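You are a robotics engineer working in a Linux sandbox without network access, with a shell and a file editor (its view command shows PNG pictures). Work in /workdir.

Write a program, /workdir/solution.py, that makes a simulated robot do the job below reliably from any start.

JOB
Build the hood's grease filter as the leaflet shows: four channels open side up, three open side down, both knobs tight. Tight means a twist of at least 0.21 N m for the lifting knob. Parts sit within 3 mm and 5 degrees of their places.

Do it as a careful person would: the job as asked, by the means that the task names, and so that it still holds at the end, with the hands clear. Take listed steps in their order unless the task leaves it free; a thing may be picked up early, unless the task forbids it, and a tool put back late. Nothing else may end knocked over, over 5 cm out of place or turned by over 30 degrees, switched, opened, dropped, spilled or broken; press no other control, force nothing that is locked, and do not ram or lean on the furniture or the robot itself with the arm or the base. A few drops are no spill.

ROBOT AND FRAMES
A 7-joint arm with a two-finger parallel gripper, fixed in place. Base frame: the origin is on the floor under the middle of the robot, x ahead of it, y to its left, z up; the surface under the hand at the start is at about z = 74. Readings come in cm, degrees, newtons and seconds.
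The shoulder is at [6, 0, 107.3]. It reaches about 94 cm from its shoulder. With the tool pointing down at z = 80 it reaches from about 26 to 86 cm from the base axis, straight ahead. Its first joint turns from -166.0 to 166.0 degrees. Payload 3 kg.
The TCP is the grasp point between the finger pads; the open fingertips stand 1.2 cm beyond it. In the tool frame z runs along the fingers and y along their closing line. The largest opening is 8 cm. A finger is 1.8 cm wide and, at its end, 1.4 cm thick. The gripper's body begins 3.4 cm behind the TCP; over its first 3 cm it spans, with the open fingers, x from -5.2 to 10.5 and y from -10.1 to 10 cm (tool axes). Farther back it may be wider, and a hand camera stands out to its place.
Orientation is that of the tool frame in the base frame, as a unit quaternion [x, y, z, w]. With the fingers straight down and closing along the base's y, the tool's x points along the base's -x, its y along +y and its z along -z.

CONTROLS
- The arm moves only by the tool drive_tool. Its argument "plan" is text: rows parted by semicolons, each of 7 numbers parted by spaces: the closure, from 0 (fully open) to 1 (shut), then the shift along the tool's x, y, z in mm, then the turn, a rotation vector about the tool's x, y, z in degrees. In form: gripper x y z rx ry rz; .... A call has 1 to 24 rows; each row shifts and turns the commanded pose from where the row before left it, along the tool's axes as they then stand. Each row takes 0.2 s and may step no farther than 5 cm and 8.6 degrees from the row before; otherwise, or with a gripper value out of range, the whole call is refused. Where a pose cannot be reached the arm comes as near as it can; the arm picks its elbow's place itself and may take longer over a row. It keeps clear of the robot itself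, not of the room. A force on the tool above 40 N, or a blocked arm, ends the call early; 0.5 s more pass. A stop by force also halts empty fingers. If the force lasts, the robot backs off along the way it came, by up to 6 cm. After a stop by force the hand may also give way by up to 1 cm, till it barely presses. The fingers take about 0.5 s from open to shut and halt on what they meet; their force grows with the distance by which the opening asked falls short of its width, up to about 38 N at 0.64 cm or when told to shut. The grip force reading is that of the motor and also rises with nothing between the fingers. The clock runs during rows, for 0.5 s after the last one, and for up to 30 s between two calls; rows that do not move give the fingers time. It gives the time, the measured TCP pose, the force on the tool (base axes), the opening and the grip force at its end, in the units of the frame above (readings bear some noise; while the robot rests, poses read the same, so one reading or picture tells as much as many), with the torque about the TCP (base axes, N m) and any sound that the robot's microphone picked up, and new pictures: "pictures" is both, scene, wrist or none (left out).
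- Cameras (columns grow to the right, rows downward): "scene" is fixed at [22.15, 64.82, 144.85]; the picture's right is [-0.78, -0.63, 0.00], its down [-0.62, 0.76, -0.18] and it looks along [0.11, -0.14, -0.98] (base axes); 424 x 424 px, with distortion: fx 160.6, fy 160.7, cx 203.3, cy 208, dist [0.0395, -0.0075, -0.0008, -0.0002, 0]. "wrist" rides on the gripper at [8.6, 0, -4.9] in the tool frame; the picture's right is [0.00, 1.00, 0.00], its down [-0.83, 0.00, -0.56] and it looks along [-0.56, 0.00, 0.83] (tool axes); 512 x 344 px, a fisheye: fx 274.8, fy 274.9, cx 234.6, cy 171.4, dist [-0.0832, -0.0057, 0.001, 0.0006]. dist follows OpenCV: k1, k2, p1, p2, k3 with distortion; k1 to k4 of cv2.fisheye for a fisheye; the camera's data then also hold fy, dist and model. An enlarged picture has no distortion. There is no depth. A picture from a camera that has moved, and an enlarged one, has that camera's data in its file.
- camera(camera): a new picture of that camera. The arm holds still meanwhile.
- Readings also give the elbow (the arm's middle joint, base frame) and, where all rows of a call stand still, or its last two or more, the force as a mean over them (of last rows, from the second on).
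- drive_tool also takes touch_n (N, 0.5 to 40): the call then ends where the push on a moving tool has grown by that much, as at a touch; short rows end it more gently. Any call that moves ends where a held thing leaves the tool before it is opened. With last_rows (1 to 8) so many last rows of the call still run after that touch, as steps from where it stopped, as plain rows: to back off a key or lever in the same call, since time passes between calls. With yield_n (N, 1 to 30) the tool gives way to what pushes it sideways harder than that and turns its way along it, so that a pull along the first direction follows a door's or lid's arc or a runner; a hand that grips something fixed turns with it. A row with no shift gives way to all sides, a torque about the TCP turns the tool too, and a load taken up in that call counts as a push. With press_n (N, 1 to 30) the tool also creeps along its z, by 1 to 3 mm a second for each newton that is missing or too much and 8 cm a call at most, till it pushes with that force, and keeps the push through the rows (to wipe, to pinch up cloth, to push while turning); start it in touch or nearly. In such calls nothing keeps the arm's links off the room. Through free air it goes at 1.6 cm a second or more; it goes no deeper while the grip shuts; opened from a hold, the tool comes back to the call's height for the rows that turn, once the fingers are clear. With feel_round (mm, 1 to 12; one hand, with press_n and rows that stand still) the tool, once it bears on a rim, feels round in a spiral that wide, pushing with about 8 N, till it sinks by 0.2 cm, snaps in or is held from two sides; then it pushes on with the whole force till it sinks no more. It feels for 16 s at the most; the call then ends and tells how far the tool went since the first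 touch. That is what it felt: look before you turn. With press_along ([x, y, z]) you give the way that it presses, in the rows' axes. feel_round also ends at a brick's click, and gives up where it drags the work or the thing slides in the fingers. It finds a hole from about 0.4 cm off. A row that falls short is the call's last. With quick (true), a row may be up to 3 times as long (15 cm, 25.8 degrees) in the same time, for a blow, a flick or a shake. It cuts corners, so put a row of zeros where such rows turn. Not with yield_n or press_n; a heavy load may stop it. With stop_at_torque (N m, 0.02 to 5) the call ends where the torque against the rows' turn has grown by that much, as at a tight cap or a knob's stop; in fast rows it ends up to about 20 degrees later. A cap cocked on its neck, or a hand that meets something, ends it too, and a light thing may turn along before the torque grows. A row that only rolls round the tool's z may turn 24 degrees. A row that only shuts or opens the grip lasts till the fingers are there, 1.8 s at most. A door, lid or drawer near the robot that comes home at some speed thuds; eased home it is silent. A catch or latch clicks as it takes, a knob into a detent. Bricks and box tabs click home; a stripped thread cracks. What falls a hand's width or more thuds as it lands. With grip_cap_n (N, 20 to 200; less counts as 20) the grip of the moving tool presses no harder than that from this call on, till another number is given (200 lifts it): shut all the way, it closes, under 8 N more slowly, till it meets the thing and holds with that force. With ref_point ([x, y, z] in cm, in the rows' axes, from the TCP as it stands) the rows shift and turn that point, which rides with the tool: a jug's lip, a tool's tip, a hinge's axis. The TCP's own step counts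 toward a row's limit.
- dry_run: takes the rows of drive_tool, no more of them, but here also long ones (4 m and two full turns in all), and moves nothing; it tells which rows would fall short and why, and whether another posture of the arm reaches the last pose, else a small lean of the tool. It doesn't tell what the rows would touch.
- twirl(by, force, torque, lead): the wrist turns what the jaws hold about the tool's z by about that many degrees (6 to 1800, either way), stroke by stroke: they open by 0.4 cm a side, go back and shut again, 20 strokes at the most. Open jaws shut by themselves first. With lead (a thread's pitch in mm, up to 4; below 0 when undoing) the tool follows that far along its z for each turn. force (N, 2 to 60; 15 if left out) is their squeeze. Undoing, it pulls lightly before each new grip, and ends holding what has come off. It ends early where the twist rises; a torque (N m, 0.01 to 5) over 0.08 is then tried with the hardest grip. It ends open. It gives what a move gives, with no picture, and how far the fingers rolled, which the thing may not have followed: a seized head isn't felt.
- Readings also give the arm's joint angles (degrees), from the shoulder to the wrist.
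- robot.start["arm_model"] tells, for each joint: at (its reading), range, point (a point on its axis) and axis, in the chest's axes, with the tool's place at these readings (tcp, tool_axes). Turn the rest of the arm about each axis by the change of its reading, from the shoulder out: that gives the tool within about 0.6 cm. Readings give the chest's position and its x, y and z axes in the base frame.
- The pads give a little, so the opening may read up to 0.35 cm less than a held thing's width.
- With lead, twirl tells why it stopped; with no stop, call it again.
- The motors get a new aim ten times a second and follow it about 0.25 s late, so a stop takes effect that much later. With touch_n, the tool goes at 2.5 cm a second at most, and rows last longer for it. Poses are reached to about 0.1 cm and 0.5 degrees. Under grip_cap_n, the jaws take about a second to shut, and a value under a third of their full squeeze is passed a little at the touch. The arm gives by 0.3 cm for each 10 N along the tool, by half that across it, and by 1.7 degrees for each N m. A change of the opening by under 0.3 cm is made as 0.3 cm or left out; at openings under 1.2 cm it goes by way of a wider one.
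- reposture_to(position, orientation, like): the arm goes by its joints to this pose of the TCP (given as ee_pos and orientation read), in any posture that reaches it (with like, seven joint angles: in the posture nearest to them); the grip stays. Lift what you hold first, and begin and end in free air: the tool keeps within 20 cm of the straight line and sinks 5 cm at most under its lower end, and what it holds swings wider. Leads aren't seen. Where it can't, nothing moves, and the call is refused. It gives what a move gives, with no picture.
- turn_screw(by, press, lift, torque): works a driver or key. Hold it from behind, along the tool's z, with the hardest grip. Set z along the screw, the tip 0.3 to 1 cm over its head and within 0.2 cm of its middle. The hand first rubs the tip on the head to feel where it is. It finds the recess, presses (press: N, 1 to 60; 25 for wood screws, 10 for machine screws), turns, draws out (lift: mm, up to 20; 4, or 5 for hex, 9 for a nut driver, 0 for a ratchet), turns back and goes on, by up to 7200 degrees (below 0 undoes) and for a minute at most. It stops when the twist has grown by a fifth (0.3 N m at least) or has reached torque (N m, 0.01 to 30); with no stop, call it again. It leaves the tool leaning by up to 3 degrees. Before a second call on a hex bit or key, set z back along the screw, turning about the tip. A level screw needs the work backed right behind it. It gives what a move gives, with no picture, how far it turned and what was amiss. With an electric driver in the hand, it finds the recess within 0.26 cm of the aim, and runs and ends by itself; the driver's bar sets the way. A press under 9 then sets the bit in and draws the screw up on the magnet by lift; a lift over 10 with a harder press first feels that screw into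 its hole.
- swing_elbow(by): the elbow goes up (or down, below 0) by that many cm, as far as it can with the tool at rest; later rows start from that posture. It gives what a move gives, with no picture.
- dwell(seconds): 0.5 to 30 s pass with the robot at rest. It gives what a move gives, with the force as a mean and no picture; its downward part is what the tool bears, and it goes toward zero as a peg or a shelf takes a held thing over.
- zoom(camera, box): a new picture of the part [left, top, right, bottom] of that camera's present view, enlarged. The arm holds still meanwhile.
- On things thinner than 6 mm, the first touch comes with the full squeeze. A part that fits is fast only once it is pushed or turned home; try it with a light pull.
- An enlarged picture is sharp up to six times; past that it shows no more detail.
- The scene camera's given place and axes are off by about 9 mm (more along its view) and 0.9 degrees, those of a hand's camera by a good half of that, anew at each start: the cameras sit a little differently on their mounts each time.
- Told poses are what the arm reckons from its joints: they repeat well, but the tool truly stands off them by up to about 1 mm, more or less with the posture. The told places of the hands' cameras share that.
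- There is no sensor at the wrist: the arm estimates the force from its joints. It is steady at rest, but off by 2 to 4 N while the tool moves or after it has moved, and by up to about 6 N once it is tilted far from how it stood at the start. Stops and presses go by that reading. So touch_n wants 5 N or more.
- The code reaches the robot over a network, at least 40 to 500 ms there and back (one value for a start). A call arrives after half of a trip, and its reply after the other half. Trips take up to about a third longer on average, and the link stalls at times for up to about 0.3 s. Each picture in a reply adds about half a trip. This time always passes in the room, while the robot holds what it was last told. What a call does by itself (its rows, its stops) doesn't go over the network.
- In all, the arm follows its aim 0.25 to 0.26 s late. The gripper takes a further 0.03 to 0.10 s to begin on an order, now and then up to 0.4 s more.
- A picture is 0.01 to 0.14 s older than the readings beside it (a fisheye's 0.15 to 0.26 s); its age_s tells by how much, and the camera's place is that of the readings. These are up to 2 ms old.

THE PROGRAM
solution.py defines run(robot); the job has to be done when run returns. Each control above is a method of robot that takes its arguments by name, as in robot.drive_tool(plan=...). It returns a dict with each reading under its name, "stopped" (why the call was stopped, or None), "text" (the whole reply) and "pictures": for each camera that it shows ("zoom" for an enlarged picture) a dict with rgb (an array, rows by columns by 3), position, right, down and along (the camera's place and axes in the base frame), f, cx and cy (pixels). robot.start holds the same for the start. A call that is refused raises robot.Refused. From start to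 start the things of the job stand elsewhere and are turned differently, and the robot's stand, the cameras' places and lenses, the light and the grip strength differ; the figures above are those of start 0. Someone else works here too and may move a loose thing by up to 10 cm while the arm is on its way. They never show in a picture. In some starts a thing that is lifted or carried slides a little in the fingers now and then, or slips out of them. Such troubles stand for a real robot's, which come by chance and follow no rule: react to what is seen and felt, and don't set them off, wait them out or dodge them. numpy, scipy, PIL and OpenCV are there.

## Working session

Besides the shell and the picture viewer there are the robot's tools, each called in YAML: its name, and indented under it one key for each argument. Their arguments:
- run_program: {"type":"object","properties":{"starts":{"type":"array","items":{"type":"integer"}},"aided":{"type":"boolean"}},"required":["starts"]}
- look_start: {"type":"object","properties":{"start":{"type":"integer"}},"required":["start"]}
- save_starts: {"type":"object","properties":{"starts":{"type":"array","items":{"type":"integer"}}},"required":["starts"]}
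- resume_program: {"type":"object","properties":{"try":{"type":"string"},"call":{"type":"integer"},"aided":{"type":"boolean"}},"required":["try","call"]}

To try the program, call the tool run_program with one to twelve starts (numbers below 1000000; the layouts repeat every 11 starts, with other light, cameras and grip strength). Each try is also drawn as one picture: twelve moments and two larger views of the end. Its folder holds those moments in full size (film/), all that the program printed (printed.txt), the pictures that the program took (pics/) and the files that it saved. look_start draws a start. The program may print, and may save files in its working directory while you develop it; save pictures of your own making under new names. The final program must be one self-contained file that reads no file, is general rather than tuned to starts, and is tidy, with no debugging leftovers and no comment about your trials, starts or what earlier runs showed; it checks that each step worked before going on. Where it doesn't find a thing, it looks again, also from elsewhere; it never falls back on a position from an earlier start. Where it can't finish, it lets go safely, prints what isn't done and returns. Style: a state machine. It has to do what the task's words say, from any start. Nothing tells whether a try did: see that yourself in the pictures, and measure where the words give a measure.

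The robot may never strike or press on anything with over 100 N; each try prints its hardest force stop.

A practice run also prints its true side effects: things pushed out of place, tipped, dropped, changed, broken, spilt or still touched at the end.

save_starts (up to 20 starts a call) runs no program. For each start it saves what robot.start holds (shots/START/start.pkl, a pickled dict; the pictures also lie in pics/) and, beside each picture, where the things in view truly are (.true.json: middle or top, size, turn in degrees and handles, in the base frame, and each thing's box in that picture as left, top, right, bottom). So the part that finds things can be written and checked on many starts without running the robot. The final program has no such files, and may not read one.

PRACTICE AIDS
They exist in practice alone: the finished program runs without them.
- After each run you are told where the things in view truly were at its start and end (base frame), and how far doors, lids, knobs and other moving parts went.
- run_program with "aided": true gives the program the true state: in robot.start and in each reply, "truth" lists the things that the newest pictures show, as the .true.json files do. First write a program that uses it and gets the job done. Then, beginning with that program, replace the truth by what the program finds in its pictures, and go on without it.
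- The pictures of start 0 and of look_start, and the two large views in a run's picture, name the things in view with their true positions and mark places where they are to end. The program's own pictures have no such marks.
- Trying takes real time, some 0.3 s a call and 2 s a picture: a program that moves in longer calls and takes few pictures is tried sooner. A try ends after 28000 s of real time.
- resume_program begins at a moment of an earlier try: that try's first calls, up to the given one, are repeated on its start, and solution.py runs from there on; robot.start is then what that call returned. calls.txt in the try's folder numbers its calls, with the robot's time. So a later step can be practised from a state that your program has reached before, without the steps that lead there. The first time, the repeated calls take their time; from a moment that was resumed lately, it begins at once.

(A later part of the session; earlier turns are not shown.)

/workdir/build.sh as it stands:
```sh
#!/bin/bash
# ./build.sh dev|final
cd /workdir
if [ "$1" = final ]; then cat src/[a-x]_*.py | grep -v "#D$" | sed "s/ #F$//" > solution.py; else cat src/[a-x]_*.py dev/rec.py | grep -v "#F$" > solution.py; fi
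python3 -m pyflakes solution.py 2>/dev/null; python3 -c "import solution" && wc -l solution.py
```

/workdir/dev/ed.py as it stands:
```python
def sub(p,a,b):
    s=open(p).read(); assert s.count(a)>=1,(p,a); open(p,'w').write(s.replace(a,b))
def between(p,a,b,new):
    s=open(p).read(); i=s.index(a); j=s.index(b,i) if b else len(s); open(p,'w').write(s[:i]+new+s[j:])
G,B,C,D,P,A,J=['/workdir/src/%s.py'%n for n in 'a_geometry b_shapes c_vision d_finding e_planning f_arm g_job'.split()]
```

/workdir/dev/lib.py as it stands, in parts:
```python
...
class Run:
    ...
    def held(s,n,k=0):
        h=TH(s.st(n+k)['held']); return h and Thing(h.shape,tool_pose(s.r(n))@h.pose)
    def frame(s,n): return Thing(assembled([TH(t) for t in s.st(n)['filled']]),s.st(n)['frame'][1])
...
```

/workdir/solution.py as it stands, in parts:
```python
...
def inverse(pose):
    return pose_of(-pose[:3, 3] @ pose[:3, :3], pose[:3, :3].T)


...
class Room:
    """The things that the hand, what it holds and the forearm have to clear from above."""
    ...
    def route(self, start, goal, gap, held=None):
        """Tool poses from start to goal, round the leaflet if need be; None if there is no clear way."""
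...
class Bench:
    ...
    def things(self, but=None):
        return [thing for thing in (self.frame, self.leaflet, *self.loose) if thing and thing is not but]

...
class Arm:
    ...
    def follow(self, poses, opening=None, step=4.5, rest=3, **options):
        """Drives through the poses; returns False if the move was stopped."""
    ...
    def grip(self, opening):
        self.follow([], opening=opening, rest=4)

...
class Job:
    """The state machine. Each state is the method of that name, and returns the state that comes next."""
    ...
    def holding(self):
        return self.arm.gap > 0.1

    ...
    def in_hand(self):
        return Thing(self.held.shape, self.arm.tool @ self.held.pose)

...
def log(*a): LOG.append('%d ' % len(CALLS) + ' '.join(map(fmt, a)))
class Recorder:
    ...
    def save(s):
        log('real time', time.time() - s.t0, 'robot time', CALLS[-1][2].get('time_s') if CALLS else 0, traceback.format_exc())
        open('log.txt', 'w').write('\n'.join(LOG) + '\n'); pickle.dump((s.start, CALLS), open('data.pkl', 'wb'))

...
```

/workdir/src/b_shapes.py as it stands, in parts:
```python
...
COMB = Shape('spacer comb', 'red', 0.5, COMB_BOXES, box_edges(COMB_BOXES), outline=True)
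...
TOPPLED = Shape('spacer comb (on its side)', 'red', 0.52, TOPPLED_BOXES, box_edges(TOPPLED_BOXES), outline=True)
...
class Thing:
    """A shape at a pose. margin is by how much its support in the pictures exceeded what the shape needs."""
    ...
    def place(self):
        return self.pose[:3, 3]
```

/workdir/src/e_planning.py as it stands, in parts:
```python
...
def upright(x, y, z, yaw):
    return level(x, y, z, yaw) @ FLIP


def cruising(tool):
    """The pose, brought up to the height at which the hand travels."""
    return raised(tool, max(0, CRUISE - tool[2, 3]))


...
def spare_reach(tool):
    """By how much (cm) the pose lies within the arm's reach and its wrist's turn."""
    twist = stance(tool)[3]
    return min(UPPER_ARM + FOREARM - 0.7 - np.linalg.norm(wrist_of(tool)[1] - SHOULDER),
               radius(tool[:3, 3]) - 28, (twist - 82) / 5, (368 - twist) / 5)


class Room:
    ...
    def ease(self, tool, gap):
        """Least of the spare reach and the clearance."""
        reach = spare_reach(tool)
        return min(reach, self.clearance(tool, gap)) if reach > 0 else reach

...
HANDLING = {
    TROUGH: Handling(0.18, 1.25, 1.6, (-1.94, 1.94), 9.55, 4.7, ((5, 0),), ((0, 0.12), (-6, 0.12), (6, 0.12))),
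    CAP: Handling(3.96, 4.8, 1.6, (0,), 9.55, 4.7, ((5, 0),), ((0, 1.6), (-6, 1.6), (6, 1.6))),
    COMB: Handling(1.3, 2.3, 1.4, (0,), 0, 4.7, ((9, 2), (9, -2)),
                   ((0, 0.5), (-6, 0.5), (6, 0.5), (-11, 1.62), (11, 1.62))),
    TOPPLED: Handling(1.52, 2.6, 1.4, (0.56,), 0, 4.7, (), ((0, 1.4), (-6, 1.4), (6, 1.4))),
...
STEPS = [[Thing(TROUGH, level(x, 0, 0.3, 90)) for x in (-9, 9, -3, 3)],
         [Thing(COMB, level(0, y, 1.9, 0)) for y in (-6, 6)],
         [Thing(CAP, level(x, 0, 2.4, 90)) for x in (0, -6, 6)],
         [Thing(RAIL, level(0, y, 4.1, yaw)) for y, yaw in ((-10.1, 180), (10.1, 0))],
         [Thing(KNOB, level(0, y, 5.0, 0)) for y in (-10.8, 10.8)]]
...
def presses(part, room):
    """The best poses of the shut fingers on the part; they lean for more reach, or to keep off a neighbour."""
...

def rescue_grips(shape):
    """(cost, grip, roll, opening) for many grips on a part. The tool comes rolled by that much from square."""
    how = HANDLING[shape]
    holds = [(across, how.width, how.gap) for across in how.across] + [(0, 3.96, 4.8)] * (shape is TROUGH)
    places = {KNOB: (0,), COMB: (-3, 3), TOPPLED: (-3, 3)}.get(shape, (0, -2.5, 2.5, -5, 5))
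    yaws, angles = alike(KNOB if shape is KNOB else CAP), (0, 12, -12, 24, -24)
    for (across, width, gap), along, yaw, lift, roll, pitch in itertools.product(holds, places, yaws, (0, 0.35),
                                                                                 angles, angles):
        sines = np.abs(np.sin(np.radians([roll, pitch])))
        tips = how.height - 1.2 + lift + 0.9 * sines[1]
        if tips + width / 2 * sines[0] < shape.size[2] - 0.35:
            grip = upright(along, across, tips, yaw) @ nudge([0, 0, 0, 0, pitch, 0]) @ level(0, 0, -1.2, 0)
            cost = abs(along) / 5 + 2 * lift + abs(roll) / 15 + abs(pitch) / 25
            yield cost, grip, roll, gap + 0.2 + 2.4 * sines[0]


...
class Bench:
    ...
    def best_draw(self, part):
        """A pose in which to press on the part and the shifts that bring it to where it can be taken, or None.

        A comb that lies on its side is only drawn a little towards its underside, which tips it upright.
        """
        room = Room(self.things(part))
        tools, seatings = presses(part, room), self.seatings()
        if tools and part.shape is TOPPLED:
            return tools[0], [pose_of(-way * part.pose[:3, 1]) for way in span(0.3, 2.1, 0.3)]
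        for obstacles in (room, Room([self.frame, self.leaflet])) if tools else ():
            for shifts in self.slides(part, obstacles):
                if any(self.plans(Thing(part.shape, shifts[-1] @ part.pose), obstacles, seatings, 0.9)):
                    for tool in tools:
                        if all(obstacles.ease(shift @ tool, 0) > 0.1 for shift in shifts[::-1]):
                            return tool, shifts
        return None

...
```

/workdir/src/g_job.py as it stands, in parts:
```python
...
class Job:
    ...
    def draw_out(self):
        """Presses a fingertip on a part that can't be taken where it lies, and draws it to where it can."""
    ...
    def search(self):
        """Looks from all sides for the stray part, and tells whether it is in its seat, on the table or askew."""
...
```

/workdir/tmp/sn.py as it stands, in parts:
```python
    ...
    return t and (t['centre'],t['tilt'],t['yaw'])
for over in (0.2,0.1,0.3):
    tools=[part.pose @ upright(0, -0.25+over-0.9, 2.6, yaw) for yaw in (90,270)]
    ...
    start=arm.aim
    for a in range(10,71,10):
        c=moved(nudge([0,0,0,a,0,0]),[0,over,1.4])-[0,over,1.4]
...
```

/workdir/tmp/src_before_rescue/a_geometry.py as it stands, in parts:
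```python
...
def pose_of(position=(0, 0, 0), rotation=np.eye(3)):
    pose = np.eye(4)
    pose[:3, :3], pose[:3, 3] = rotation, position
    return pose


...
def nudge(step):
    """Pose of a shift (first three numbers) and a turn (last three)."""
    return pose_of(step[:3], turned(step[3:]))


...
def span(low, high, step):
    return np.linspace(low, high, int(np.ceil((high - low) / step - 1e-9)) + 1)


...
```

resume_program:
  try: "023_start2"
  call: 126
  aided: true

```text
start 2: the program ran to its end; ended at 432 s after 46 calls; force stops 0; side effects: none; picture: runs/030_start2/film.png
truly, at the start (base frame, cm): filter frame middle [46.7, 19.4, 77.2], turned 7.0 degrees; baffle channel middle [45.9, 37.7, 74.8], turned -83.0 degrees; baffle channel middle [45.5, -5.5, 74.8], turned 93.0 degrees; baffle channel middle [41.4, 55.3, 74.8], turned -84.0 degrees; baffle channel middle [52.3, 71.3, 74.8], turned 0.0 degrees; baffle channel middle [44.4, 1.5, 74.8], turned 87.0 degrees; baffle channel middle [44.2, 46.6, 74.8], turned 97.0 degrees; baffle channel middle [43.8, -16.6, 74.8], turned 92.0 degrees; spacer comb middle [60.4, 51.7, 74.8], turned -95.0 degrees; end rail middle [60.1, -9.2, 74.4], turned -92.0 degrees; spacer comb middle [67.8, 55.2, 74.8], turned 87.0 degrees; end rail middle [72.4, -6.8, 74.4], turned -70.0 degrees; lifting knob middle [42.0, -27.7, 74.9], turned -63.0 degrees; lifting knob middle [52.0, -24.0, 74.9], turned 121.0 degrees
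truly, at the end (base frame, cm): filter frame middle [46.7, 19.4, 77.2], turned 7.0 degrees; baffle channel middle [45.9, 37.7, 74.8], turned -83.0 degrees; baffle channel middle [45.5, -5.5, 74.8], turned 93.0 degrees; baffle channel middle [41.4, 55.3, 74.8], turned -84.0 degrees; baffle channel middle [52.2, 71.3, 74.8], turned -1.0 degrees; baffle channel middle [44.4, 1.5, 74.8], turned 87.0 degrees; baffle channel middle [44.2, 46.6, 74.8], turned 97.0 degrees; spacer comb middle [56.7, 51.0, 74.7], turned -82.0 degrees; spacer comb middle [67.8, 55.2, 74.8], turned 87.0 degrees; leaflet middle [84.2, 30.3, 87.3], turned -84.0 degrees
State.CHOOSE
spacer comb (on its side) [57.45667379 51.16128227 74.        ] ([56.8, 51.1, 74.7], 90, -82.0)
touch 0.04000000000000625 [1.8, 1.0, 1.5] ([56.8, 51.1, 74.7], 90, -82.0)
10 [1.1, 1.2, 0.4] ([56.8, 51.1, 74.7], 90, -82.0)
20 [-0.5, 0.8, 1.1] ([56.8, 51.1, 74.7], 90, -82.0)
30 [0.1, 1.5, 0.4] ([56.8, 51.1, 74.7], 90, -82.0)
40 [0.8, -0.9, -0.1] ([56.8, 51.1, 74.7], 90, -82.0)
50 [1.1, -0.1, 0.3] ([56.8, 51.1, 74.7], 90, -82.0)
60 [2.3, -0.7, 0.1] ([56.8, 51.1, 74.7], 90, -82.0)
70 [2.8, 0.7, -0.1] ([56.8, 51.1, 74.7], 90, -82.0)
end ([56.8, 51.1, 74.7], 90, -82.0)
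spacer comb (on its side) [57.45049097 51.17350717 74.        ] ([56.8, 51.1, 74.7], 90, -82.0)
touch -0.6499999999999915 [1.1, -0.6, 0.5] ([56.8, 51.1, 74.7], 90, -82.0)
10 [0.8, 0.8, 1.5] ([56.8, 51.1, 74.7], 90, -82.0)
20 [1.7, 1.4, 0.5] ([56.8, 51.1, 74.7], 90, -82.0)
30 [2.1, 0.2, -1.0] ([56.8, 51.1, 74.7], 90, -82.0)
40 [1.2, 0.9, -0.3] ([56.8, 51.1, 74.7], 90, -82.0)
50 [1.0, 1.3, 0.8] ([56.8, 51.1, 74.7], 90, -82.0)
60 [1.7, 0.5, 0.4] ([56.8, 51.1, 74.7], 90, -82.0)
70 [-0.4, -1.3, 4.0] ([56.8, 51.1, 74.7], 90, -82.0)
end ([56.8, 51.1, 74.7], 90, -82.0)
spacer comb (on its side) [57.41283567 51.18718029 74.        ] ([56.8, 51.1, 74.7], 90, -82.0)
touch 0.05000000000001137 [2.4, 1.2, 0.1] ([56.8, 51.1, 74.7], 90, -82.0)
10 [2.5, 1.1, 2.9] ([56.8, 51.1, 74.8], 85, -82.0)
20 [1.4, 0.8, 3.2] ([56.9, 51.1, 74.8], 76, -82.0)
30 [1.9, 0.0, 0.3] ([56.7, 51.0, 74.7], 90, -82.0)
40 [1.2, 0.5, -0.3] ([56.7, 51.0, 74.7], 90, -82.0)
50 [0.6, 0.2, 1.0] ([56.7, 51.0, 74.7], 90, -82.0)
60 [1.2, 0.7, 1.2] ([56.7, 51.0, 74.7], 90, -82.0)
70 [1.2, -0.5, -0.5] ([56.7, 51.0, 74.7], 90, -82.0)
end ([56.7, 51.0, 74.7], 90, -82.0)
```

```bash
cd /workdir; sed -i 's/for over in (0.2,0.1,0.3)/for over in (0.4,0.5,0.35,0.6)/; s/-0.1\*UP/-0.2*UP/; s/range(10,71,10)/range(12,73,12)/' tmp/sn.py; python3 dev/mk.py 023_start2 126 tmp/sn.py
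```

```text
['fetch'] 0 None [57.92, 42.86, 92.92]
```

resume_program:
  try: "023_start2"
  call: 126
  aided: true

```text
start 2: the program ran to its end; ended at 391 s after 21 calls; force stops 0; side effects: none; picture: runs/031_start2/film.png
truly, at the start (base frame, cm): filter frame middle [46.7, 19.4, 77.2], turned 7.0 degrees; baffle channel middle [45.9, 37.7, 74.8], turned -83.0 degrees; baffle channel middle [45.5, -5.5, 74.8], turned 93.0 degrees; baffle channel middle [41.4, 55.3, 74.8], turned -84.0 degrees; baffle channel middle [52.3, 71.3, 74.8], turned 0.0 degrees; baffle channel middle [44.4, 1.5, 74.8], turned 87.0 degrees; baffle channel middle [44.2, 46.6, 74.8], turned 97.0 degrees; baffle channel middle [43.8, -16.6, 74.8], turned 92.0 degrees; spacer comb middle [60.4, 51.7, 74.8], turned -95.0 degrees; end rail middle [60.1, -9.2, 74.4], turned -92.0 degrees; spacer comb middle [67.8, 55.2, 74.8], turned 87.0 degrees; end rail middle [72.4, -6.8, 74.4], turned -70.0 degrees; lifting knob middle [42.0, -27.7, 74.9], turned -63.0 degrees; lifting knob middle [52.0, -24.0, 74.9], turned 121.0 degrees
truly, at the end (base frame, cm): filter frame middle [46.7, 19.4, 77.2], turned 7.0 degrees; baffle channel middle [45.9, 37.7, 74.8], turned -83.0 degrees; baffle channel middle [45.5, -5.5, 74.8], turned 93.0 degrees; baffle channel middle [41.4, 55.3, 74.8], turned -84.0 degrees; baffle channel middle [52.2, 71.3, 74.8], turned -1.0 degrees; baffle channel middle [44.4, 1.5, 74.8], turned 87.0 degrees; baffle channel middle [44.2, 46.6, 74.8], turned 97.0 degrees; spacer comb middle [57.2, 51.1, 75.0], turned -82.0 degrees; spacer comb middle [67.8, 55.2, 74.8], turned 87.0 degrees; leaflet middle [84.2, 30.3, 87.3], turned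 -84.0 degrees
State.CHOOSE
spacer comb (on its side) [57.53295778 51.13941897 74.        ] ([56.8, 51.1, 74.7], 90, -82.0)
touch 0.05000000000001137 [1.6, 0.5, 1.6] ([56.8, 51.1, 74.7], 90, -82.0)
12 [1.4, 0.5, 4.2] ([56.9, 51.1, 74.8], 84, -82.0)
24 [2.2, 1.1, 1.5] ([57.1, 51.1, 74.9], 71, -82.0)
36 [1.4, 1.4, 0.4] ([57.2, 51.1, 75.0], 44, -82.0)
48 [0.9, 0.9, 1.2] ([57.2, 51.1, 75.0], 45, -82.0)
60 [0.6, 0.5, 0.8] ([57.2, 51.1, 75.0], 45, -82.0)
72 [0.9, 0.7, 0.3] ([57.2, 51.1, 75.0], 45, -82.0)
end ([57.2, 51.1, 75.0], 45, -82.0)
```

```bash
cd /workdir; cat > tmp/e.py <<'E'
exec(open('/workdir/dev/ed.py').read())
sub(P,'''def rescue_grips(shape):''','''def tippings(part, room):
    """Poses of the shut fingers on a comb that lies on its side, leaning so as to bear on the rim of its underside."""
    tools = [part.pose @ nudge([along, -0.25, height, 18, 0, 0]) @ upright(0, 0, 1.2, yaw)
             for along, height in HANDLING[TOPPLED].spots for yaw in range(0, 360, 90)]
    return [tool for tool in tools if spare_reach(cruising(tool)) > 0 and room.ease(tool, 0) > 0.2]


def rescue_grips(shape):''')
sub(P,'''        tools, seatings = presses(part, room), self.seatings()
        if tools and part.shape is TOPPLED:
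            return tools[0], [pose_of(-way * part.pose[:3, 1]) for way in span(0.3, 2.1, 0.3)]
''','''        if part.shape is TOPPLED and (tools := tippings(part, room)):
            return tools[0], [pose_of(-way * part.pose[:3, 1]) for way in span(0.1, 1.4, 0.1)]
        tools, seatings = presses(part, room), self.seatings()
''')
E
python3 tmp/e.py; cat > tmp/sn.py <<'E'
job.held=None
job.stray=Thing(COMB,nudge([60.53,50.77,81.34,0.75,0.53,-94.91]))
print(job.search())
part=bench.loose[-1]
def tr():
    t=[t for t in arm.reply.get('truth',[]) if 'comb' in t['name']]
    t=min(t,key=lambda t:np.linalg.norm(t['centre'][:2]-part.place[:2]),default=None)
    return t and (t['centre'],t['tilt'],t['yaw'])
bench.filled=list(STEPS[0]); bench.due_parts=lambda:[part]
print(job.draw_out(),tr())
print(job.search(),tr())
E
python3 dev/mk.py 023_start2 126 tmp/sn.py
```

```text
['fetch'] 0 None [57.92, 42.86, 92.92]
```

resume_program:
  try: "023_start2"
  call: 126
  aided: true

```text
start 2: the program ran to its end; ended at 409 s after 22 calls; force stops 0; side effects: none; picture: runs/032_start2/film.png
truly, at the start (base frame, cm): filter frame middle [46.7, 19.4, 77.2], turned 7.0 degrees; baffle channel middle [45.9, 37.7, 74.8], turned -83.0 degrees; baffle channel middle [45.5, -5.5, 74.8], turned 93.0 degrees; baffle channel middle [41.4, 55.3, 74.8], turned -84.0 degrees; baffle channel middle [52.3, 71.3, 74.8], turned 0.0 degrees; baffle channel middle [44.4, 1.5, 74.8], turned 87.0 degrees; baffle channel middle [44.2, 46.6, 74.8], turned 97.0 degrees; baffle channel middle [43.8, -16.6, 74.8], turned 92.0 degrees; spacer comb middle [60.4, 51.7, 74.8], turned -95.0 degrees; end rail middle [60.1, -9.2, 74.4], turned -92.0 degrees; spacer comb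 middle [67.8, 55.2, 74.8], turned 87.0 degrees; end rail middle [72.4, -6.8, 74.4], turned -70.0 degrees; lifting knob middle [42.0, -27.7, 74.9], turned -63.0 degrees; lifting knob middle [52.0, -24.0, 74.9], turned 121.0 degrees
truly, at the end (base frame, cm): filter frame middle [46.7, 19.4, 77.2], turned 7.0 degrees; baffle channel middle [45.9, 37.7, 74.8], turned -83.0 degrees; baffle channel middle [45.5, -5.5, 74.8], turned 93.0 degrees; baffle channel middle [41.4, 55.3, 74.8], turned -84.0 degrees; baffle channel middle [52.2, 71.3, 74.8], turned -1.0 degrees; baffle channel middle [44.4, 1.5, 74.8], turned 87.0 degrees; baffle channel middle [44.2, 46.6, 74.8], turned 97.0 degrees; baffle channel middle [43.8, -16.6, 74.8], turned 92.0 degrees; spacer comb middle [57.5, 51.1, 74.8], turned -81.0 degrees; end rail middle [60.1, -9.2, 74.4], turned -92.0 degrees; spacer comb middle [67.8, 55.2, 74.8], turned 87.0 degrees; end rail middle [72.4, -6.8, 74.4], turned -70.0 degrees; lifting knob middle [41.9, -27.7, 74.9], turned -63.0 degrees; leaflet middle [84.2, 30.3, 87.3], turned -84.0 degrees
State.CHOOSE
State.SEARCH ([57.5, 51.1, 74.8], 0, -81.0)
State.CHOOSE ([57.5, 51.1, 74.8], 0, -81.0)
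```

```bash
cd /workdir; cat runs/032_start2/log.txt
```

```text
0 untwist [163.70 -79.50 -90.80 91.90 -79.60 88.80 -68.90]
7 stray side)0.23  comb0.23 side)0.23 side)0.19 side)0.19
7 found spacer comb (on its side) [57.42 51.11 74.18 -0.82 -1.94 98.49] [14.52 30.14 0.18 -0.92 -1.85 91.44] 0.23 5
7 draw spacer comb (on its side) [58.04 51.20 76.54 143.97 -0.00 18.00] 14 [1.38 0.21 -0.00]
7 untwist [25.50 62.50 37.40 49.50 -33.80 76.20 -169.00]
11 again spacer comb (on its side) d[0.02 -0.13 0.00 0.00 0.00 -0.60] 0.23
14 pressed -0.02 [1.80 0.40 1.40]
15 drawn -1.09 [-1.30 0.70 5.30] None
22 stray  comb0.28  comb0.28  comb0.28  comb0.28  comb0.28
22 found spacer comb [57.57 51.11 74.21 -2.82 -1.86 99.20] [14.67 30.13 0.21 -2.88 -1.66 92.15] 0.28 5
22 real time 86.49 robot time 409.00 NoneType: None
```

```bash
cd /workdir; cat > dev/drops2.py <<'E'

SEED = 0; NDROP = 2
class Dropper(Job):
    def cross(self, goal, opening=None, look=False):
        n = len(self.bench.filled)
        if self.held and self.plan.seat and n in self.drops and self.holding():
            self.drops.remove(n); arm = self.arm
            poses = Room(self.bench.things()).route(arm.aim, goal, arm.gap, self.held)
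            if poses:
                k = int(np.clip(self.rng.uniform(0.3, 1.15), 0, 1) * len(poses))
                if k: arm.follow(poses[:k], rest=0)
                log('DROP', self.held.shape.name, inverse(self.bench.frame.pose) @ self.in_hand().pose)
                arm.grip(arm.gap + 1.5); arm.grip(0.0)
                return False
        return Job.cross(self, goal, opening, look)
    def search(self):
        a = len(CALLS); s = Job.search(self)
        T = {str((t['name'], t['centre'], t['tilt'], t['yaw'])) for c in CALLS[a:][-2:] for t in c[2].get('truth', []) if t.get('tilt', 0) > 2 and t['name'] != 'leaflet'}
        log('truth', *T)
        return s
def run(robot):
    robot = Recorder(robot); job = Dropper(robot)
    job.rng = np.random.default_rng([SEED, int(abs(robot.start['ee_pos'][0]) * 100)]); job.drops = list(job.rng.choice(13, NDROP, replace=False))
    try: job.run()
    finally: robot.save()
E
./build.sh dev; cat dev/drops2.py >> solution.py; python3 -c "import solution"; time python3 dev/t6.py 2>&1 | tail -15
```

```text
1683 solution.py
11 12s 2.2 1.3 3.0 0.7 [draw  comb 2 lean 0] 1.3 [draw  comb 10 lean 32] 1.2 3.0 3.0 [draw down) 2 lean 0] 1.1 1.5 [draw  rail 2 lean 0] 0.8 2.6 3.0
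12 9s 3.0 2.0 2.8 0.0 2.9 [draw  comb 9 lean 0] 1.2 1.8 3.0 [draw down) 6 lean 0] 1.3 1.5 1.3 3.0 [draw  knob 8 lean 40] 0.9
13 9s 3.0 2.2 0.4 [draw e up) 6 lean 16] 0.8 1.7 [draw  comb 8 lean 0] 1.2 3.0 3.0 [draw down) 5 lean 0] 0.7 3.0 3.0 3.0 3.0
14 13s 1.0 3.0 0.6 3.0 3.0 [draw  comb 8 lean 8] 1.4 3.0 2.5 [draw down) 6 lean 0] 0.9 3.0 [draw  rail 7 lean 0] 1.0 3.0 3.0
15 2s 3.0 1.1 0.6 3.0 1.4 1.0 3.0 0.6 3.0 3.0 0.4 3.0 3.0
16 3s 1.8 3.0 3.0 0.4 1.0 [draw  comb 6 lean 0] 1.1 1.7 1.5 0.0 3.0 0.6 3.0 3.0
17 10s 1.5 3.0 3.0 0.6 1.5 [draw  comb 3 lean 0] 1.2 1.2 3.0 [draw down) 5 lean 0] 1.8 2.9 3.0 3.0 3.0
Traceback (most recent call last):
  File "/workdir/dev/t6.py", line 33, in <module>
    t0=time.time(); out,im=simulate(*world(n)); print(n,'%.0fs'%(time.time()-t0),*out); cv2.putText(im,str(n),(5,20),0,.7,(0,0,0)); L.append(im)
                           ~~~~~~~~^^^^^^^^^^^
  File "/workdir/dev/t6.py", line 22, in simulate
    q=B.parking(held,pl.part.place); out.append('[park]')
TypeError: Bench.parking() missing 1 required positional argument: 'near'
real	0m57.890s
user	0m52.672s
sys	0m5.416s
```

```bash
cd /workdir; sed -i 's/B.parking(held,pl.part.place)/B.parking(held,HANDLING[held.shape].gap,pl.part.place)/' dev/t6.py; python3 dev/t6.py 2>&1 | tail -5
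```

```text
17 10s 1.5 3.0 3.0 0.6 1.5 [draw  comb 3 lean 0] 1.2 1.2 3.0 [draw down) 5 lean 0] 1.8 2.9 3.0 3.0 3.0
18 3s 0.6 1.6 3.0 [park] 3.0 3.0 [draw  comb 7 lean 24] 1.8 3.0 0.9 0.9 3.0 3.0 3.0 3.0
19 2s 1.8 3.0 1.1 [park] 0.7 3.0 2.2 3.0 0.6 3.0 3.0 3.0 3.0 3.0
20 3s 0.7 0.9 3.0 0.6 0.3 [draw  comb 7 lean 16] 1.2 3.0 0.6 2.7 3.0 3.0 3.0 3.0
21 7s 3.0 3.0 3.0 [draw e up) 15 lean 0] 0.9 2.9 [draw  comb 7 lean 0] 1.2 3.0 0.6 0.2 2.5 3.0 3.0 3.0
```

run_program:
  starts: [0,1,2,3,4,5,6,7,8,9,10]
  aided: true

```text
start 0: the program ran to its end; ended at 1341 s after 495 calls; force stops 0; side effects: none; picture: runs/033_start0/film.png
truly, at the start (base frame, cm): filter frame middle [34.3, 46.3, 77.2], turned -140.0 degrees; baffle channel middle [14.5, 54.8, 74.8], turned -26.0 degrees; baffle channel middle [46.3, 21.9, 74.8], turned -44.0 degrees; baffle channel middle [2.5, 65.2, 74.8], turned -42.0 degrees; baffle channel middle [-2.7, 79.5, 74.8], turned 24.0 degrees; baffle channel middle [41.6, 26.0, 74.8], turned 138.0 degrees; baffle channel middle [8.8, 61.2, 74.8], turned 135.0 degrees; baffle channel middle [52.3, 14.7, 74.8], turned 141.0 degrees; spacer comb middle [18.3, 76.2, 74.8], turned -49.0 degrees; end rail middle [60.3, 30.4, 74.4], turned -46.0 degrees; spacer comb middle [30.3, 82.6, 74.8], turned 148.0 degrees; end rail middle [65.9, 35.5, 74.4], turned -47.0 degrees; lifting knob middle [71.3, 10.6, 74.9], turned 57.0 degrees; lifting knob middle [64.6, 15.7, 74.9], turned -148.0 degrees
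truly, at the end (base frame, cm): filter frame middle [34.2, 46.2, 77.2], turned -140.0 degrees; baffle channel middle [36.6, 48.2, 75.1], turned -140.0 degrees; baffle channel middle [27.4, 40.5, 75.1], turned 40.0 degrees; baffle channel middle [31.9, 44.3, 75.1], turned 41.0 degrees; baffle channel middle [41.1, 52.0, 75.1], turned 41.0 degrees; baffle channel middle [38.7, 50.1, 77.2], turned -140.0 degrees; baffle channel middle [29.6, 42.4, 77.2], turned -139.0 degrees; baffle channel middle [34.1, 46.2, 77.2], turned -139.0 degrees; spacer comb middle [38.1, 41.7, 76.7], turned -140.0 degrees; end rail middle [40.8, 38.5, 78.5], turned -140.0 degrees; spacer comb middle [30.3, 50.8, 76.7], turned 40.0 degrees; end rail middle [27.7, 53.9, 78.5], turned 40.0 degrees; lifting knob middle [27.3, 54.5, 79.9], turned 37.0 degrees; lifting knob middle [41.2, 38.0, 79.9], turned -120.0 degrees; leaflet middle [63.6, 62.0, 87.3], turned -41.0 degrees
The filter is built and both knobs are tight.

start 1: the program ran to its end; ended at 1507 s after 525 calls; force stops 0; side effects: none; picture: runs/033_start1/film.png
truly, at the start (base frame, cm): filter frame middle [40.3, 46.5, 77.2], turned -46.0 degrees; baffle channel middle [20.6, 54.5, 74.8], turned -51.0 degrees; baffle channel middle [52.4, 22.3, 74.8], turned -46.0 degrees; baffle channel middle [11.3, 65.0, 74.8], turned -47.0 degrees; baffle channel middle [1.3, 76.8, 74.8], turned -135.0 degrees; baffle channel middle [48.8, 28.3, 74.8], turned 135.0 degrees; baffle channel middle [15.9, 61.2, 74.8], turned 135.0 degrees; baffle channel middle [58.7, 15.7, 74.8], turned 130.0 degrees; spacer comb middle [22.7, 72.4, 74.8], turned -47.0 degrees; end rail middle [66.7, 31.9, 74.4], turned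 -54.0 degrees; spacer comb middle [36.0, 74.2, 74.8], turned -55.0 degrees; end rail middle [75.2, 33.5, 74.4], turned 135.0 degrees; lifting knob middle [59.2, 6.6, 74.9], turned 150.0 degrees; lifting knob middle [81.9, 41.2, 74.9], turned 76.0 degrees
truly, at the end (base frame, cm): filter frame middle [40.3, 46.3, 77.2], turned -47.0 degrees; baffle channel middle [42.6, 44.1, 75.1], turned 133.0 degrees; baffle channel middle [38.3, 48.6, 75.1], turned 133.0 degrees; baffle channel middle [46.6, 39.8, 75.1], turned -46.0 degrees; baffle channel middle [34.2, 52.9, 75.1], turned 133.0 degrees; baffle channel middle [44.5, 42.0, 77.2], turned 133.0 degrees; baffle channel middle [36.3, 50.7, 77.2], turned 134.0 degrees; baffle channel middle [40.4, 46.4, 77.2], turned 133.0 degrees; spacer comb middle [36.0, 42.3, 76.7], turned -47.0 degrees; end rail middle [47.7, 53.3, 78.6], turned -46.0 degrees; spacer comb middle [44.6, 50.5, 76.7], turned -47.0 degrees; end rail middle [33.0, 39.4, 78.5], turned 134.0 degrees; lifting knob middle [32.5, 38.9, 79.9], turned 179.0 degrees; lifting knob middle [48.2, 53.6, 79.9], turned -5.0 degrees; leaflet middle [65.1, 69.9, 87.3], turned -51.0 degrees
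A move was refused: it found no way there; nothing moved
A move was refused: it found no way there; nothing moved
A move was refused: it found no way there; nothing moved
Not fitted: lifting knob

start 2: the program ran to its end; ended at 1453 s after 489 calls; force stops 0; side effects: none; picture: runs/033_start2/film.png
truly, at the start (base frame, cm): filter frame middle [46.7, 19.4, 77.2], turned 7.0 degrees; baffle channel middle [45.9, 37.7, 74.8], turned -83.0 degrees; baffle channel middle [45.5, -5.5, 74.8], turned 93.0 degrees; baffle channel middle [41.4, 55.3, 74.8], turned -84.0 degrees; baffle channel middle [52.3, 71.3, 74.8], turned 0.0 degrees; baffle channel middle [44.4, 1.5, 74.8], turned 87.0 degrees; baffle channel middle [44.2, 46.6, 74.8], turned 97.0 degrees; baffle channel middle [43.8, -16.6, 74.8], turned 92.0 degrees; spacer comb middle [60.4, 51.7, 74.8], turned -95.0 degrees; end rail middle [60.1, -9.2, 74.4], turned -92.0 degrees; spacer comb middle [67.8, 55.2, 74.8], turned 87.0 degrees; end rail middle [72.4, -6.8, 74.4], turned -70.0 degrees; lifting knob middle [42.0, -27.7, 74.9], turned -63.0 degrees; lifting knob middle [52.0, -24.0, 74.9], turned 121.0 degrees
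truly, at the end (base frame, cm): filter frame middle [46.6, 19.3, 77.2], turned 7.0 degrees; baffle channel middle [43.6, 19.1, 75.1], turned -173.0 degrees; baffle channel middle [37.7, 18.3, 75.1], turned -173.0 degrees; baffle channel middle [55.5, 20.4, 75.1], turned -173.0 degrees; baffle channel middle [49.5, 19.8, 75.1], turned 7.0 degrees; baffle channel middle [52.5, 20.1, 77.2], turned -173.0 degrees; baffle channel middle [40.6, 18.7, 77.2], turned -173.0 degrees; baffle channel middle [46.5, 19.4, 77.2], turned -173.0 degrees; spacer comb middle [47.3, 13.4, 76.7], turned -173.0 degrees; end rail middle [47.9, 9.3, 78.5], turned -173.0 degrees; spacer comb middle [45.8, 25.3, 76.7], turned 7.0 degrees; end rail middle [45.5, 29.3, 78.5], turned 7.0 degrees; lifting knob middle [47.9, 8.6, 79.9], turned -42.0 degrees; lifting knob middle [45.3, 30.1, 79.9], turned 175.0 degrees
The filter is built and both knobs are tight.

start 3: the program ran to its end; ended at 1589 s after 515 calls; force stops 0; side effects: none; picture: runs/033_start3/film.png
truly, at the start (base frame, cm): 
truly, at the end (base frame, cm): filter frame middle [33.9, 38.5, 77.2], turned 136.0 degrees; baffle channel middle [36.0, 36.5, 75.1], turned 136.0 degrees; baffle channel middle [40.4, 32.3, 75.1], turned -44.0 degrees; baffle channel middle [27.5, 44.8, 75.1], turned -44.0 degrees; baffle channel middle [31.7, 40.7, 75.1], turned -44.0 degrees; baffle channel middle [38.3, 34.4, 77.2], turned 136.0 degrees; baffle channel middle [29.6, 42.8, 77.2], turned 136.0 degrees; baffle channel middle [33.9, 38.6, 77.2], turned 136.0 degrees; spacer comb middle [29.7, 34.2, 76.7], turned -44.0 degrees; end rail middle [26.9, 31.2, 78.5], turned 136.0 degrees; spacer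 comb middle [38.0, 42.8, 76.7], turned -44.0 degrees; end rail middle [40.8, 45.8, 78.6], turned -44.0 degrees; lifting knob middle [70.8, 3.0, 74.9], turned 129.0 degrees; lifting knob middle [26.4, 30.7, 79.9], turned -88.0 degrees
A move was refused: it found no way there; nothing moved
A move was refused: it found no way there; nothing moved
A move was refused: it found no way there; nothing moved
Not fitted: lifting knob, lifting knob

start 4: the program ran to its end; ended at 921 s after 349 calls; force stops 0; side effects: none; picture: runs/033_start4/film.png
truly, at the start (base frame, cm): 
truly, at the end (base frame, cm): filter frame middle [32.0, 37.8, 77.2], turned -136.0 degrees; baffle channel middle [29.8, 35.7, 75.1], turned 45.0 degrees; baffle channel middle [38.5, 44.1, 75.1], turned 44.0 degrees; baffle channel middle [34.1, 40.0, 75.1], turned -136.0 degrees; baffle channel middle [25.5, 31.6, 75.1], turned 44.0 degrees; baffle channel middle [27.6, 33.7, 77.2], turned -135.0 degrees; baffle channel middle [36.2, 42.1, 77.2], turned -135.0 degrees; baffle channel middle [31.9, 37.8, 77.2], turned -135.0 degrees; spacer comb middle [36.2, 33.5, 76.7], turned -136.0 degrees; end rail middle [39.0, 30.6, 78.6], turned -136.0 degrees; spacer comb middle [27.7, 42.1, 76.7], turned 44.0 degrees; end rail middle [25.0, 45.0, 78.6], turned 44.0 degrees; lifting knob middle [36.2, 31.5, 79.4], turned -122.0 degrees; lifting knob middle [62.9, 9.3, 74.9], turned 102.0 degrees
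A move was refused: it found no way there; nothing moved
A move was refused: it found no way there; nothing moved
A move was refused: it found no way there; nothing moved
Not fitted: lifting knob, lifting knob

start 5: the program ran to its end; ended at 663 s after 269 calls; force stops 0; side effects: none; picture: runs/033_start5/film.png
truly, at the start (base frame, cm): 
truly, at the end (base frame, cm): filter frame middle [28.5, 39.4, 77.2], turned -46.0 degrees; baffle channel middle [30.7, 37.3, 75.1], turned 134.0 degrees; baffle channel middle [22.2, 45.9, 75.1], turned 134.0 degrees; baffle channel middle [26.4, 41.7, 75.1], turned -46.0 degrees; baffle channel middle [34.9, 33.0, 75.1], turned 134.0 degrees; baffle channel middle [36.3, 23.5, 74.8], turned -45.0 degrees; baffle channel middle [24.4, 43.8, 77.2], turned 134.0 degrees; baffle channel middle [28.6, 39.5, 77.2], turned 134.0 degrees; spacer comb middle [24.2, 35.3, 76.7], turned -46.0 degrees; end rail middle [73.7, 37.8, 74.4], turned 164.0 degrees; spacer comb middle [32.9, 43.6, 76.7], turned 134.0 degrees; end rail middle [62.7, 21.3, 74.4], turned -38.0 degrees; lifting knob middle [61.1, 3.8, 74.9], turned 31.0 degrees; lifting knob middle [53.2, -4.1, 74.9], turned -142.0 degrees; leaflet middle [47.2, 61.6, 87.3], turned -42.0 degrees
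A move was refused: it found no way there; nothing moved
A move was refused: it found no way there; nothing moved
A move was refused: it found no way there; nothing moved
Not fitted: channel (open side down), end rail, end rail, lifting knob, lifting knob

start 6: the program ran to its end; ended at 1542 s after 521 calls; force stops 0; side effects: none; picture: runs/033_start6/film.png
truly, at the start (base frame, cm): filter frame middle [48.3, 9.0, 77.2], turned 175.0 degrees; baffle channel middle [44.9, 27.5, 74.8], turned -80.0 degrees; baffle channel middle [43.1, -17.4, 74.8], turned -84.0 degrees; baffle channel middle [51.6, 63.1, 74.8], turned -86.0 degrees; baffle channel middle [42.6, 49.8, 74.8], turned 71.0 degrees; baffle channel middle [41.2, -9.2, 74.8], turned 90.0 degrees; baffle channel middle [45.7, 36.4, 74.8], turned 87.0 degrees; baffle channel middle [42.2, -24.9, 74.8], turned 89.0 degrees; spacer comb middle [58.5, 42.5, 74.8], turned -90.0 degrees; end rail middle [60.2, -19.0, 74.4], turned -83.0 degrees; spacer comb middle [64.7, 38.6, 74.8], turned -87.0 degrees; end rail middle [79.2, -23.7, 74.4], turned -128.0 degrees; lifting knob middle [36.1, -38.2, 74.9], turned 129.0 degrees; lifting knob middle [42.6, -31.7, 74.9], turned -57.0 degrees
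truly, at the end (base frame, cm): filter frame middle [48.1, 9.0, 77.2], turned 175.0 degrees; baffle channel middle [57.1, 8.2, 75.1], turned -5.0 degrees; baffle channel middle [39.1, 9.7, 75.1], turned -5.0 degrees; baffle channel middle [51.2, 8.7, 75.1], turned -5.0 degrees; baffle channel middle [45.1, 9.3, 75.1], turned -5.0 degrees; baffle channel middle [54.2, 8.5, 77.2], turned 175.0 degrees; baffle channel middle [42.1, 9.5, 77.2], turned 175.0 degrees; baffle channel middle [48.1, 9.0, 77.2], turned 175.0 degrees; spacer comb middle [47.6, 3.0, 76.7], turned 175.0 degrees; end rail middle [47.3, -1.0, 78.5], turned 175.0 degrees; spacer comb middle [48.6, 15.0, 76.7], turned 175.0 degrees; end rail middle [49.0, 19.0, 78.5], turned -5.0 degrees; lifting knob middle [49.1, 19.8, 79.9], turned 170.0 degrees; lifting knob middle [47.2, -1.8, 79.9], turned -45.0 degrees; leaflet middle [78.0, 14.5, 87.3], turned -88.0 degrees
The filter is built and both knobs are tight.

start 7: the program ran to its end; ended at 1430 s after 522 calls; force stops 0; side effects: none; picture: runs/033_start7/film.png
truly, at the start (base frame, cm): 
truly, at the end (base frame, cm): filter frame middle [29.8, 43.4, 77.2], turned -152.0 degrees; baffle channel middle [32.3, 44.8, 75.1], turned 28.0 degrees; baffle channel middle [21.7, 39.2, 75.1], turned 28.0 degrees; baffle channel middle [27.1, 42.1, 75.1], turned -152.0 degrees; baffle channel middle [37.7, 47.8, 75.1], turned 28.0 degrees; baffle channel middle [24.4, 40.6, 77.2], turned 28.0 degrees; baffle channel middle [34.9, 46.3, 77.2], turned 28.0 degrees; baffle channel middle [29.7, 43.4, 77.2], turned -152.0 degrees; spacer comb middle [32.6, 38.2, 76.7], turned -152.0 degrees; end rail middle [34.6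, 34.6, 78.5], turned -152.0 degrees; spacer comb middle [26.9, 48.8, 76.7], turned -152.0 degrees; end rail middle [25.1, 52.3, 78.5], turned 28.0 degrees; lifting knob middle [24.7, 52.9, 79.9], turned -60.0 degrees; lifting knob middle [34.8, 33.9, 79.9], turned -113.0 degrees; leaflet middle [53.4, 69.7, 87.3], turned -55.0 degrees
The filter is built and both knobs are tight.

start 8: the program ran to its end; ended at 1822 s after 662 calls; force stops 1, the hardest at 40 N; side effects: none; picture: runs/033_start8/film.png
truly, at the start (base frame, cm): 
truly, at the end (base frame, cm): filter frame middle [47.3, 9.0, 77.2], turned 5.0 degrees; baffle channel middle [50.3, 9.2, 75.1], turned -176.0 degrees; baffle channel middle [38.4, 8.4, 75.1], turned 5.0 degrees; baffle channel middle [44.3, 8.8, 75.1], turned -176.0 degrees; baffle channel middle [56.3, 9.7, 75.1], turned -175.0 degrees; baffle channel middle [41.3, 8.6, 77.2], turned -176.0 degrees; baffle channel middle [53.3, 9.4, 77.2], turned -176.0 degrees; baffle channel middle [47.3, 9.0, 77.2], turned -176.0 degrees; spacer comb middle [46.9, 15.0, 76.7], turned -175.0 degrees; end rail middle [48.1, -1.1, 78.5], turned -176.0 degrees; spacer comb middle [47.8, 3.1, 76.7], turned 4.0 degrees; end rail middle [46.5, 19.0, 78.6], turned 4.0 degrees; lifting knob middle [46.4, 19.7, 79.9], turned -105.0 degrees; lifting knob middle [48.1, -1.8, 79.9], turned 83.0 degrees
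Not fitted: lifting knob

start 9: the program ran to its end; ended at 1573 s after 568 calls; force stops 0; side effects: none; picture: runs/033_start9/film.png
truly, at the start (base frame, cm): filter frame middle [49.5, 20.8, 77.2], turned 176.0 degrees; baffle channel middle [45.0, 37.7, 74.8], turned -92.0 degrees; baffle channel middle [44.2, -7.5, 74.8], turned -88.0 degrees; baffle channel middle [42.4, 55.2, 74.8], turned -100.0 degrees; baffle channel middle [37.4, 73.1, 74.8], turned 166.0 degrees; baffle channel middle [45.0, -0.2, 74.8], turned 91.0 degrees; baffle channel middle [45.2, 46.3, 74.8], turned 98.0 degrees; baffle channel middle [45.1, -15.3, 74.8], turned 82.0 degrees; spacer comb middle [59.0, 50.5, 74.8], turned -90.0 degrees; end rail middle [58.9, -12.7, 74.4], turned -90.0 degrees; spacer comb middle [73.9, 52.0, 74.8], turned 163.0 degrees; end rail middle [73.2, -16.3, 74.4], turned -105.0 degrees; lifting knob middle [44.1, -28.4, 74.9], turned 179.0 degrees; lifting knob middle [37.2, -27.5, 74.9], turned 101.0 degrees
truly, at the end (base frame, cm): filter frame middle [49.3, 20.6, 77.2], turned 176.0 degrees; baffle channel middle [52.4, 20.5, 75.1], turned 176.0 degrees; baffle channel middle [58.4, 20.0, 75.1], turned -3.0 degrees; baffle channel middle [46.4, 20.9, 75.1], turned 177.0 degrees; baffle channel middle [40.4, 21.2, 75.1], turned 177.0 degrees; baffle channel middle [43.3, 21.1, 77.2], turned 177.0 degrees; baffle channel middle [55.3, 20.2, 77.2], turned 177.0 degrees; baffle channel middle [49.3, 20.7, 77.2], turned 177.0 degrees; spacer comb middle [49.0, 14.6, 76.7], turned 176.0 degrees; end rail middle [49.9, 30.7, 78.5], turned -4.0 degrees; spacer comb middle [49.6, 26.6, 76.7], turned -4.0 degrees;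 end rail middle [48.7, 10.5, 78.5], turned 177.0 degrees; lifting knob middle [48.6, 9.8, 79.9], turned -139.0 degrees; lifting knob middle [50.0, 31.4, 79.9], turned 172.0 degrees; leaflet middle [79.3, 20.6, 87.3], turned -98.0 degrees
The filter is built and both knobs are tight.

start 10: the program ran to its end; ended at 471 s after 156 calls; force stops 0; side effects: none; picture: runs/033_start10/film.png
truly, at the start (base frame, cm): 
truly, at the end (base frame, cm): 
A move was refused: it found no way there; nothing moved
A move was refused: it found no way there; nothing moved
A move was refused: it found no way there; nothing moved
Not fitted: channel (open side up), spacer comb, spacer comb, channel (open side down), channel (open side down), channel (open side down), end rail, end rail, lifting knob, lifting knob
```

```bash
cd /workdir; for s in 0 1 2 3 4 5 6 7 8 9 10; do echo "--- $s"; grep -E "untwist|REFUSED|SETBACK|DROP|found|LOST|truth|rescue|reached|STOP|REACH|NO ROUTE|park" runs/033_start$s/log.txt | cut -c1-190 | head -40; done > tmp/o.txt; grep -E "^---|untwist|REFUSED" tmp/o.txt
```

```text
--- 0
402 untwist [-0.70 8.60 43.30 145.80 -12.70 28.60 -77.90]
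492 untwist [15.80 24.10 47.40 129.50 -30.00 37.40 -84.90]
--- 1
12 untwist [18.60 28.10 38.00 108.80 -22.10 50.50 -166.00]
364 untwist [-10.80 4.40 58.90 151.60 -8.40 26.30 -106.80]
390 untwist [16.10 49.20 38.30 75.50 -31.30 66.00 -164.70]
491 untwist [23.20 48.50 41.00 78.60 -32.80 64.80 -163.80]
500 untwist [52.30 -16.70 43.90 138.20 14.20 54.80 -10.70]
501 REFUSED it found no way there; nothing moved
501 untwist [156.60 -36.00 -38.70 152.50 -25.20 59.60 20.10]
509 untwist [52.50 -16.80 43.80 138.20 13.90 54.90 -10.50]
510 REFUSED it found no way there; nothing moved
510 untwist [156.40 -36.00 -38.50 152.50 -25.20 59.50 20.50]
518 untwist [52.70 -16.90 43.70 138.30 14.00 54.80 -10.30]
519 REFUSED it found no way there; nothing moved
519 untwist [156.70 -36.10 -38.80 152.40 -25.30 59.90 20.40]
--- 2
18 untwist [8.60 -39.50 40.80 153.90 28.20 61.50 -22.70]
78 untwist [53.10 -13.60 -36.00 168.40 -19.90 23.60 -60.80]
205 untwist [34.00 3.40 -38.00 158.70 7.10 18.70 -55.40]
486 untwist [-11.00 5.10 43.10 149.60 -7.30 26.90 -90.10]
--- 3
18 untwist [35.60 -40.90 42.00 154.10 29.90 61.90 -24.30]
247 untwist [43.80 25.60 40.30 113.00 -22.20 49.00 -165.20]
472 untwist [-6.60 1.30 62.10 161.70 -3.70 17.80 -107.50]
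478 untwist [75.50 -40.90 -37.60 173.60 -33.40 46.20 -76.20]
490 untwist [161.10 -15.80 -39.10 138.60 -12.40 54.40 9.70]
491 REFUSED it found no way there; nothing moved
491 untwist [160.90 -16.30 -38.90 139.20 -12.60 54.40 9.80]
499 untwist [53.20 -16.70 43.60 138.20 14.00 54.80 -10.50]
500 REFUSED it found no way there; nothing moved
500 untwist [160.60 -37.60 -41.60 152.30 -27.60 60.70 22.20]
--- 4
249 untwist [4.50 7.90 43.90 146.50 -11.50 28.40 -76.20]
324 untwist [158.40 -15.60 -36.80 138.80 -11.30 54.30 8.90]
325 REFUSED it found no way there; nothing moved
325 untwist [158.40 -15.60 -36.80 138.80 -11.30 54.30 8.40]
333 untwist [54.10 -16.80 43.90 138.20 14.20 55.00 -10.80]
334 REFUSED it found no way there; nothing moved
334 untwist [159.70 -36.20 -41.00 151.60 -26.40 60.20 21.20]
342 untwist [54.30 -16.80 43.60 138.20 14.30 54.90 -11.00]
343 REFUSED it found no way there; nothing moved
343 untwist [159.50 -36.30 -40.90 151.90 -26.80 59.80 21.70]
--- 5
62 untwist [96.00 0.80 -35.50 153.90 0.00 25.60 16.50]
244 untwist [161.00 -17.20 -39.40 140.10 -13.60 54.10 10.80]
245 REFUSED it found no way there; nothing moved
245 untwist [161.00 -17.20 -39.40 140.10 -13.60 54.00 10.80]
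253 untwist [58.50 -16.90 44.30 138.20 14.50 54.90 -11.00]
254 REFUSED it found no way there; nothing moved
254 untwist [162.90 -33.90 -43.50 149.40 -26.80 59.60 21.50]
262 untwist [58.60 -17.00 44.30 138.30 14.40 54.80 -10.80]
263 REFUSED it found no way there; nothing moved
263 untwist [162.80 -33.70 -43.40 149.30 -26.30 59.50 21.10]
--- 6
38 untwist [-24.20 -22.80 45.70 173.70 36.90 27.30 -100.20]
56 untwist [-98.50 -10.60 106.80 150.30 21.50 28.40 -95.70]
309 untwist [26.10 -41.20 -38.60 173.80 -34.80 46.00 -75.20]
518 untwist [-20.10 2.20 38.90 152.50 -3.20 25.80 -102.70]
--- 7
37 untwist [107.00 -8.20 -43.60 162.50 -13.80 23.90 -42.00]
438 untwist [-1.50 -5.10 49.40 159.00 9.10 24.60 -96.80]
519 untwist [15.00 19.80 49.70 135.50 -27.10 34.40 -78.10]
--- 8
45 untwist [-34.70 -26.60 56.70 173.20 47.10 30.20 -117.50]
70 untwist [-88.90 -25.50 100.60 147.40 44.70 36.80 -119.50]
117 untwist [53.30 -25.30 -36.10 164.40 -23.60 38.80 -80.40]
392 untwist [-41.00 -25.20 37.40 163.70 24.00 39.30 80.20]
406 untwist [-50.40 -6.00 46.20 172.50 41.80 4.90 -50.90]
553 untwist [-12.80 13.10 35.70 146.40 -19.10 24.20 -96.20]
569 untwist [35.80 -16.70 43.30 138.40 13.90 54.50 -10.50]
585 untwist [17.70 -42.50 36.00 157.20 26.80 62.10 -21.50]
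--- 9
18 untwist [11.00 -38.50 38.60 154.10 26.50 60.80 -21.30]
178 untwist [10.20 -29.30 -35.20 167.40 -25.60 40.20 -79.70]
419 untwist [-40.10 -15.20 36.70 138.50 11.20 54.30 -8.60]
425 untwist [57.00 -15.00 35.70 138.50 10.40 54.20 -7.90]
438 untwist [22.80 -17.20 45.30 138.20 15.10 55.00 -11.70]
443 untwist [-8.70 -49.80 -46.60 156.10 -36.70 67.70 30.20]
451 untwist [51.40 -45.00 40.10 156.80 30.30 64.00 -24.50]
465 untwist [31.80 -42.40 35.40 157.40 26.20 61.90 -21.10]
474 untwist [19.00 12.50 -55.40 152.00 27.40 23.30 -61.10]
482 untwist [26.50 -44.60 39.80 156.70 30.20 64.10 -24.70]
487 untwist [16.20 -39.40 -39.40 154.20 -27.60 61.10 22.30]
565 untwist [-8.10 12.30 38.00 140.50 -14.70 30.80 -85.00]
--- 10
17 untwist [20.40 -37.40 36.30 154.30 24.60 60.00 -19.50]
69 untwist [68.20 2.80 -35.70 159.30 4.90 18.60 -13.70]
131 untwist [63.50 -14.70 36.70 138.00 11.20 54.70 -8.50]
132 REFUSED it found no way there; nothing moved
132 untwist [160.40 -35.10 -41.40 150.70 -26.00 59.90 20.80]
140 untwist [56.20 -16.90 44.00 138.40 14.30 54.60 -10.90]
141 REFUSED it found no way there; nothing moved
141 untwist [162.70 -36.40 -43.30 150.90 -27.90 60.40 22.50]
149 untwist [56.10 -16.90 44.10 138.20 14.30 54.90 -10.60]
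150 REFUSED it found no way there; nothing moved
150 untwist [162.80 -36.30 -43.50 150.80 -27.90 60.40 22.30]
```

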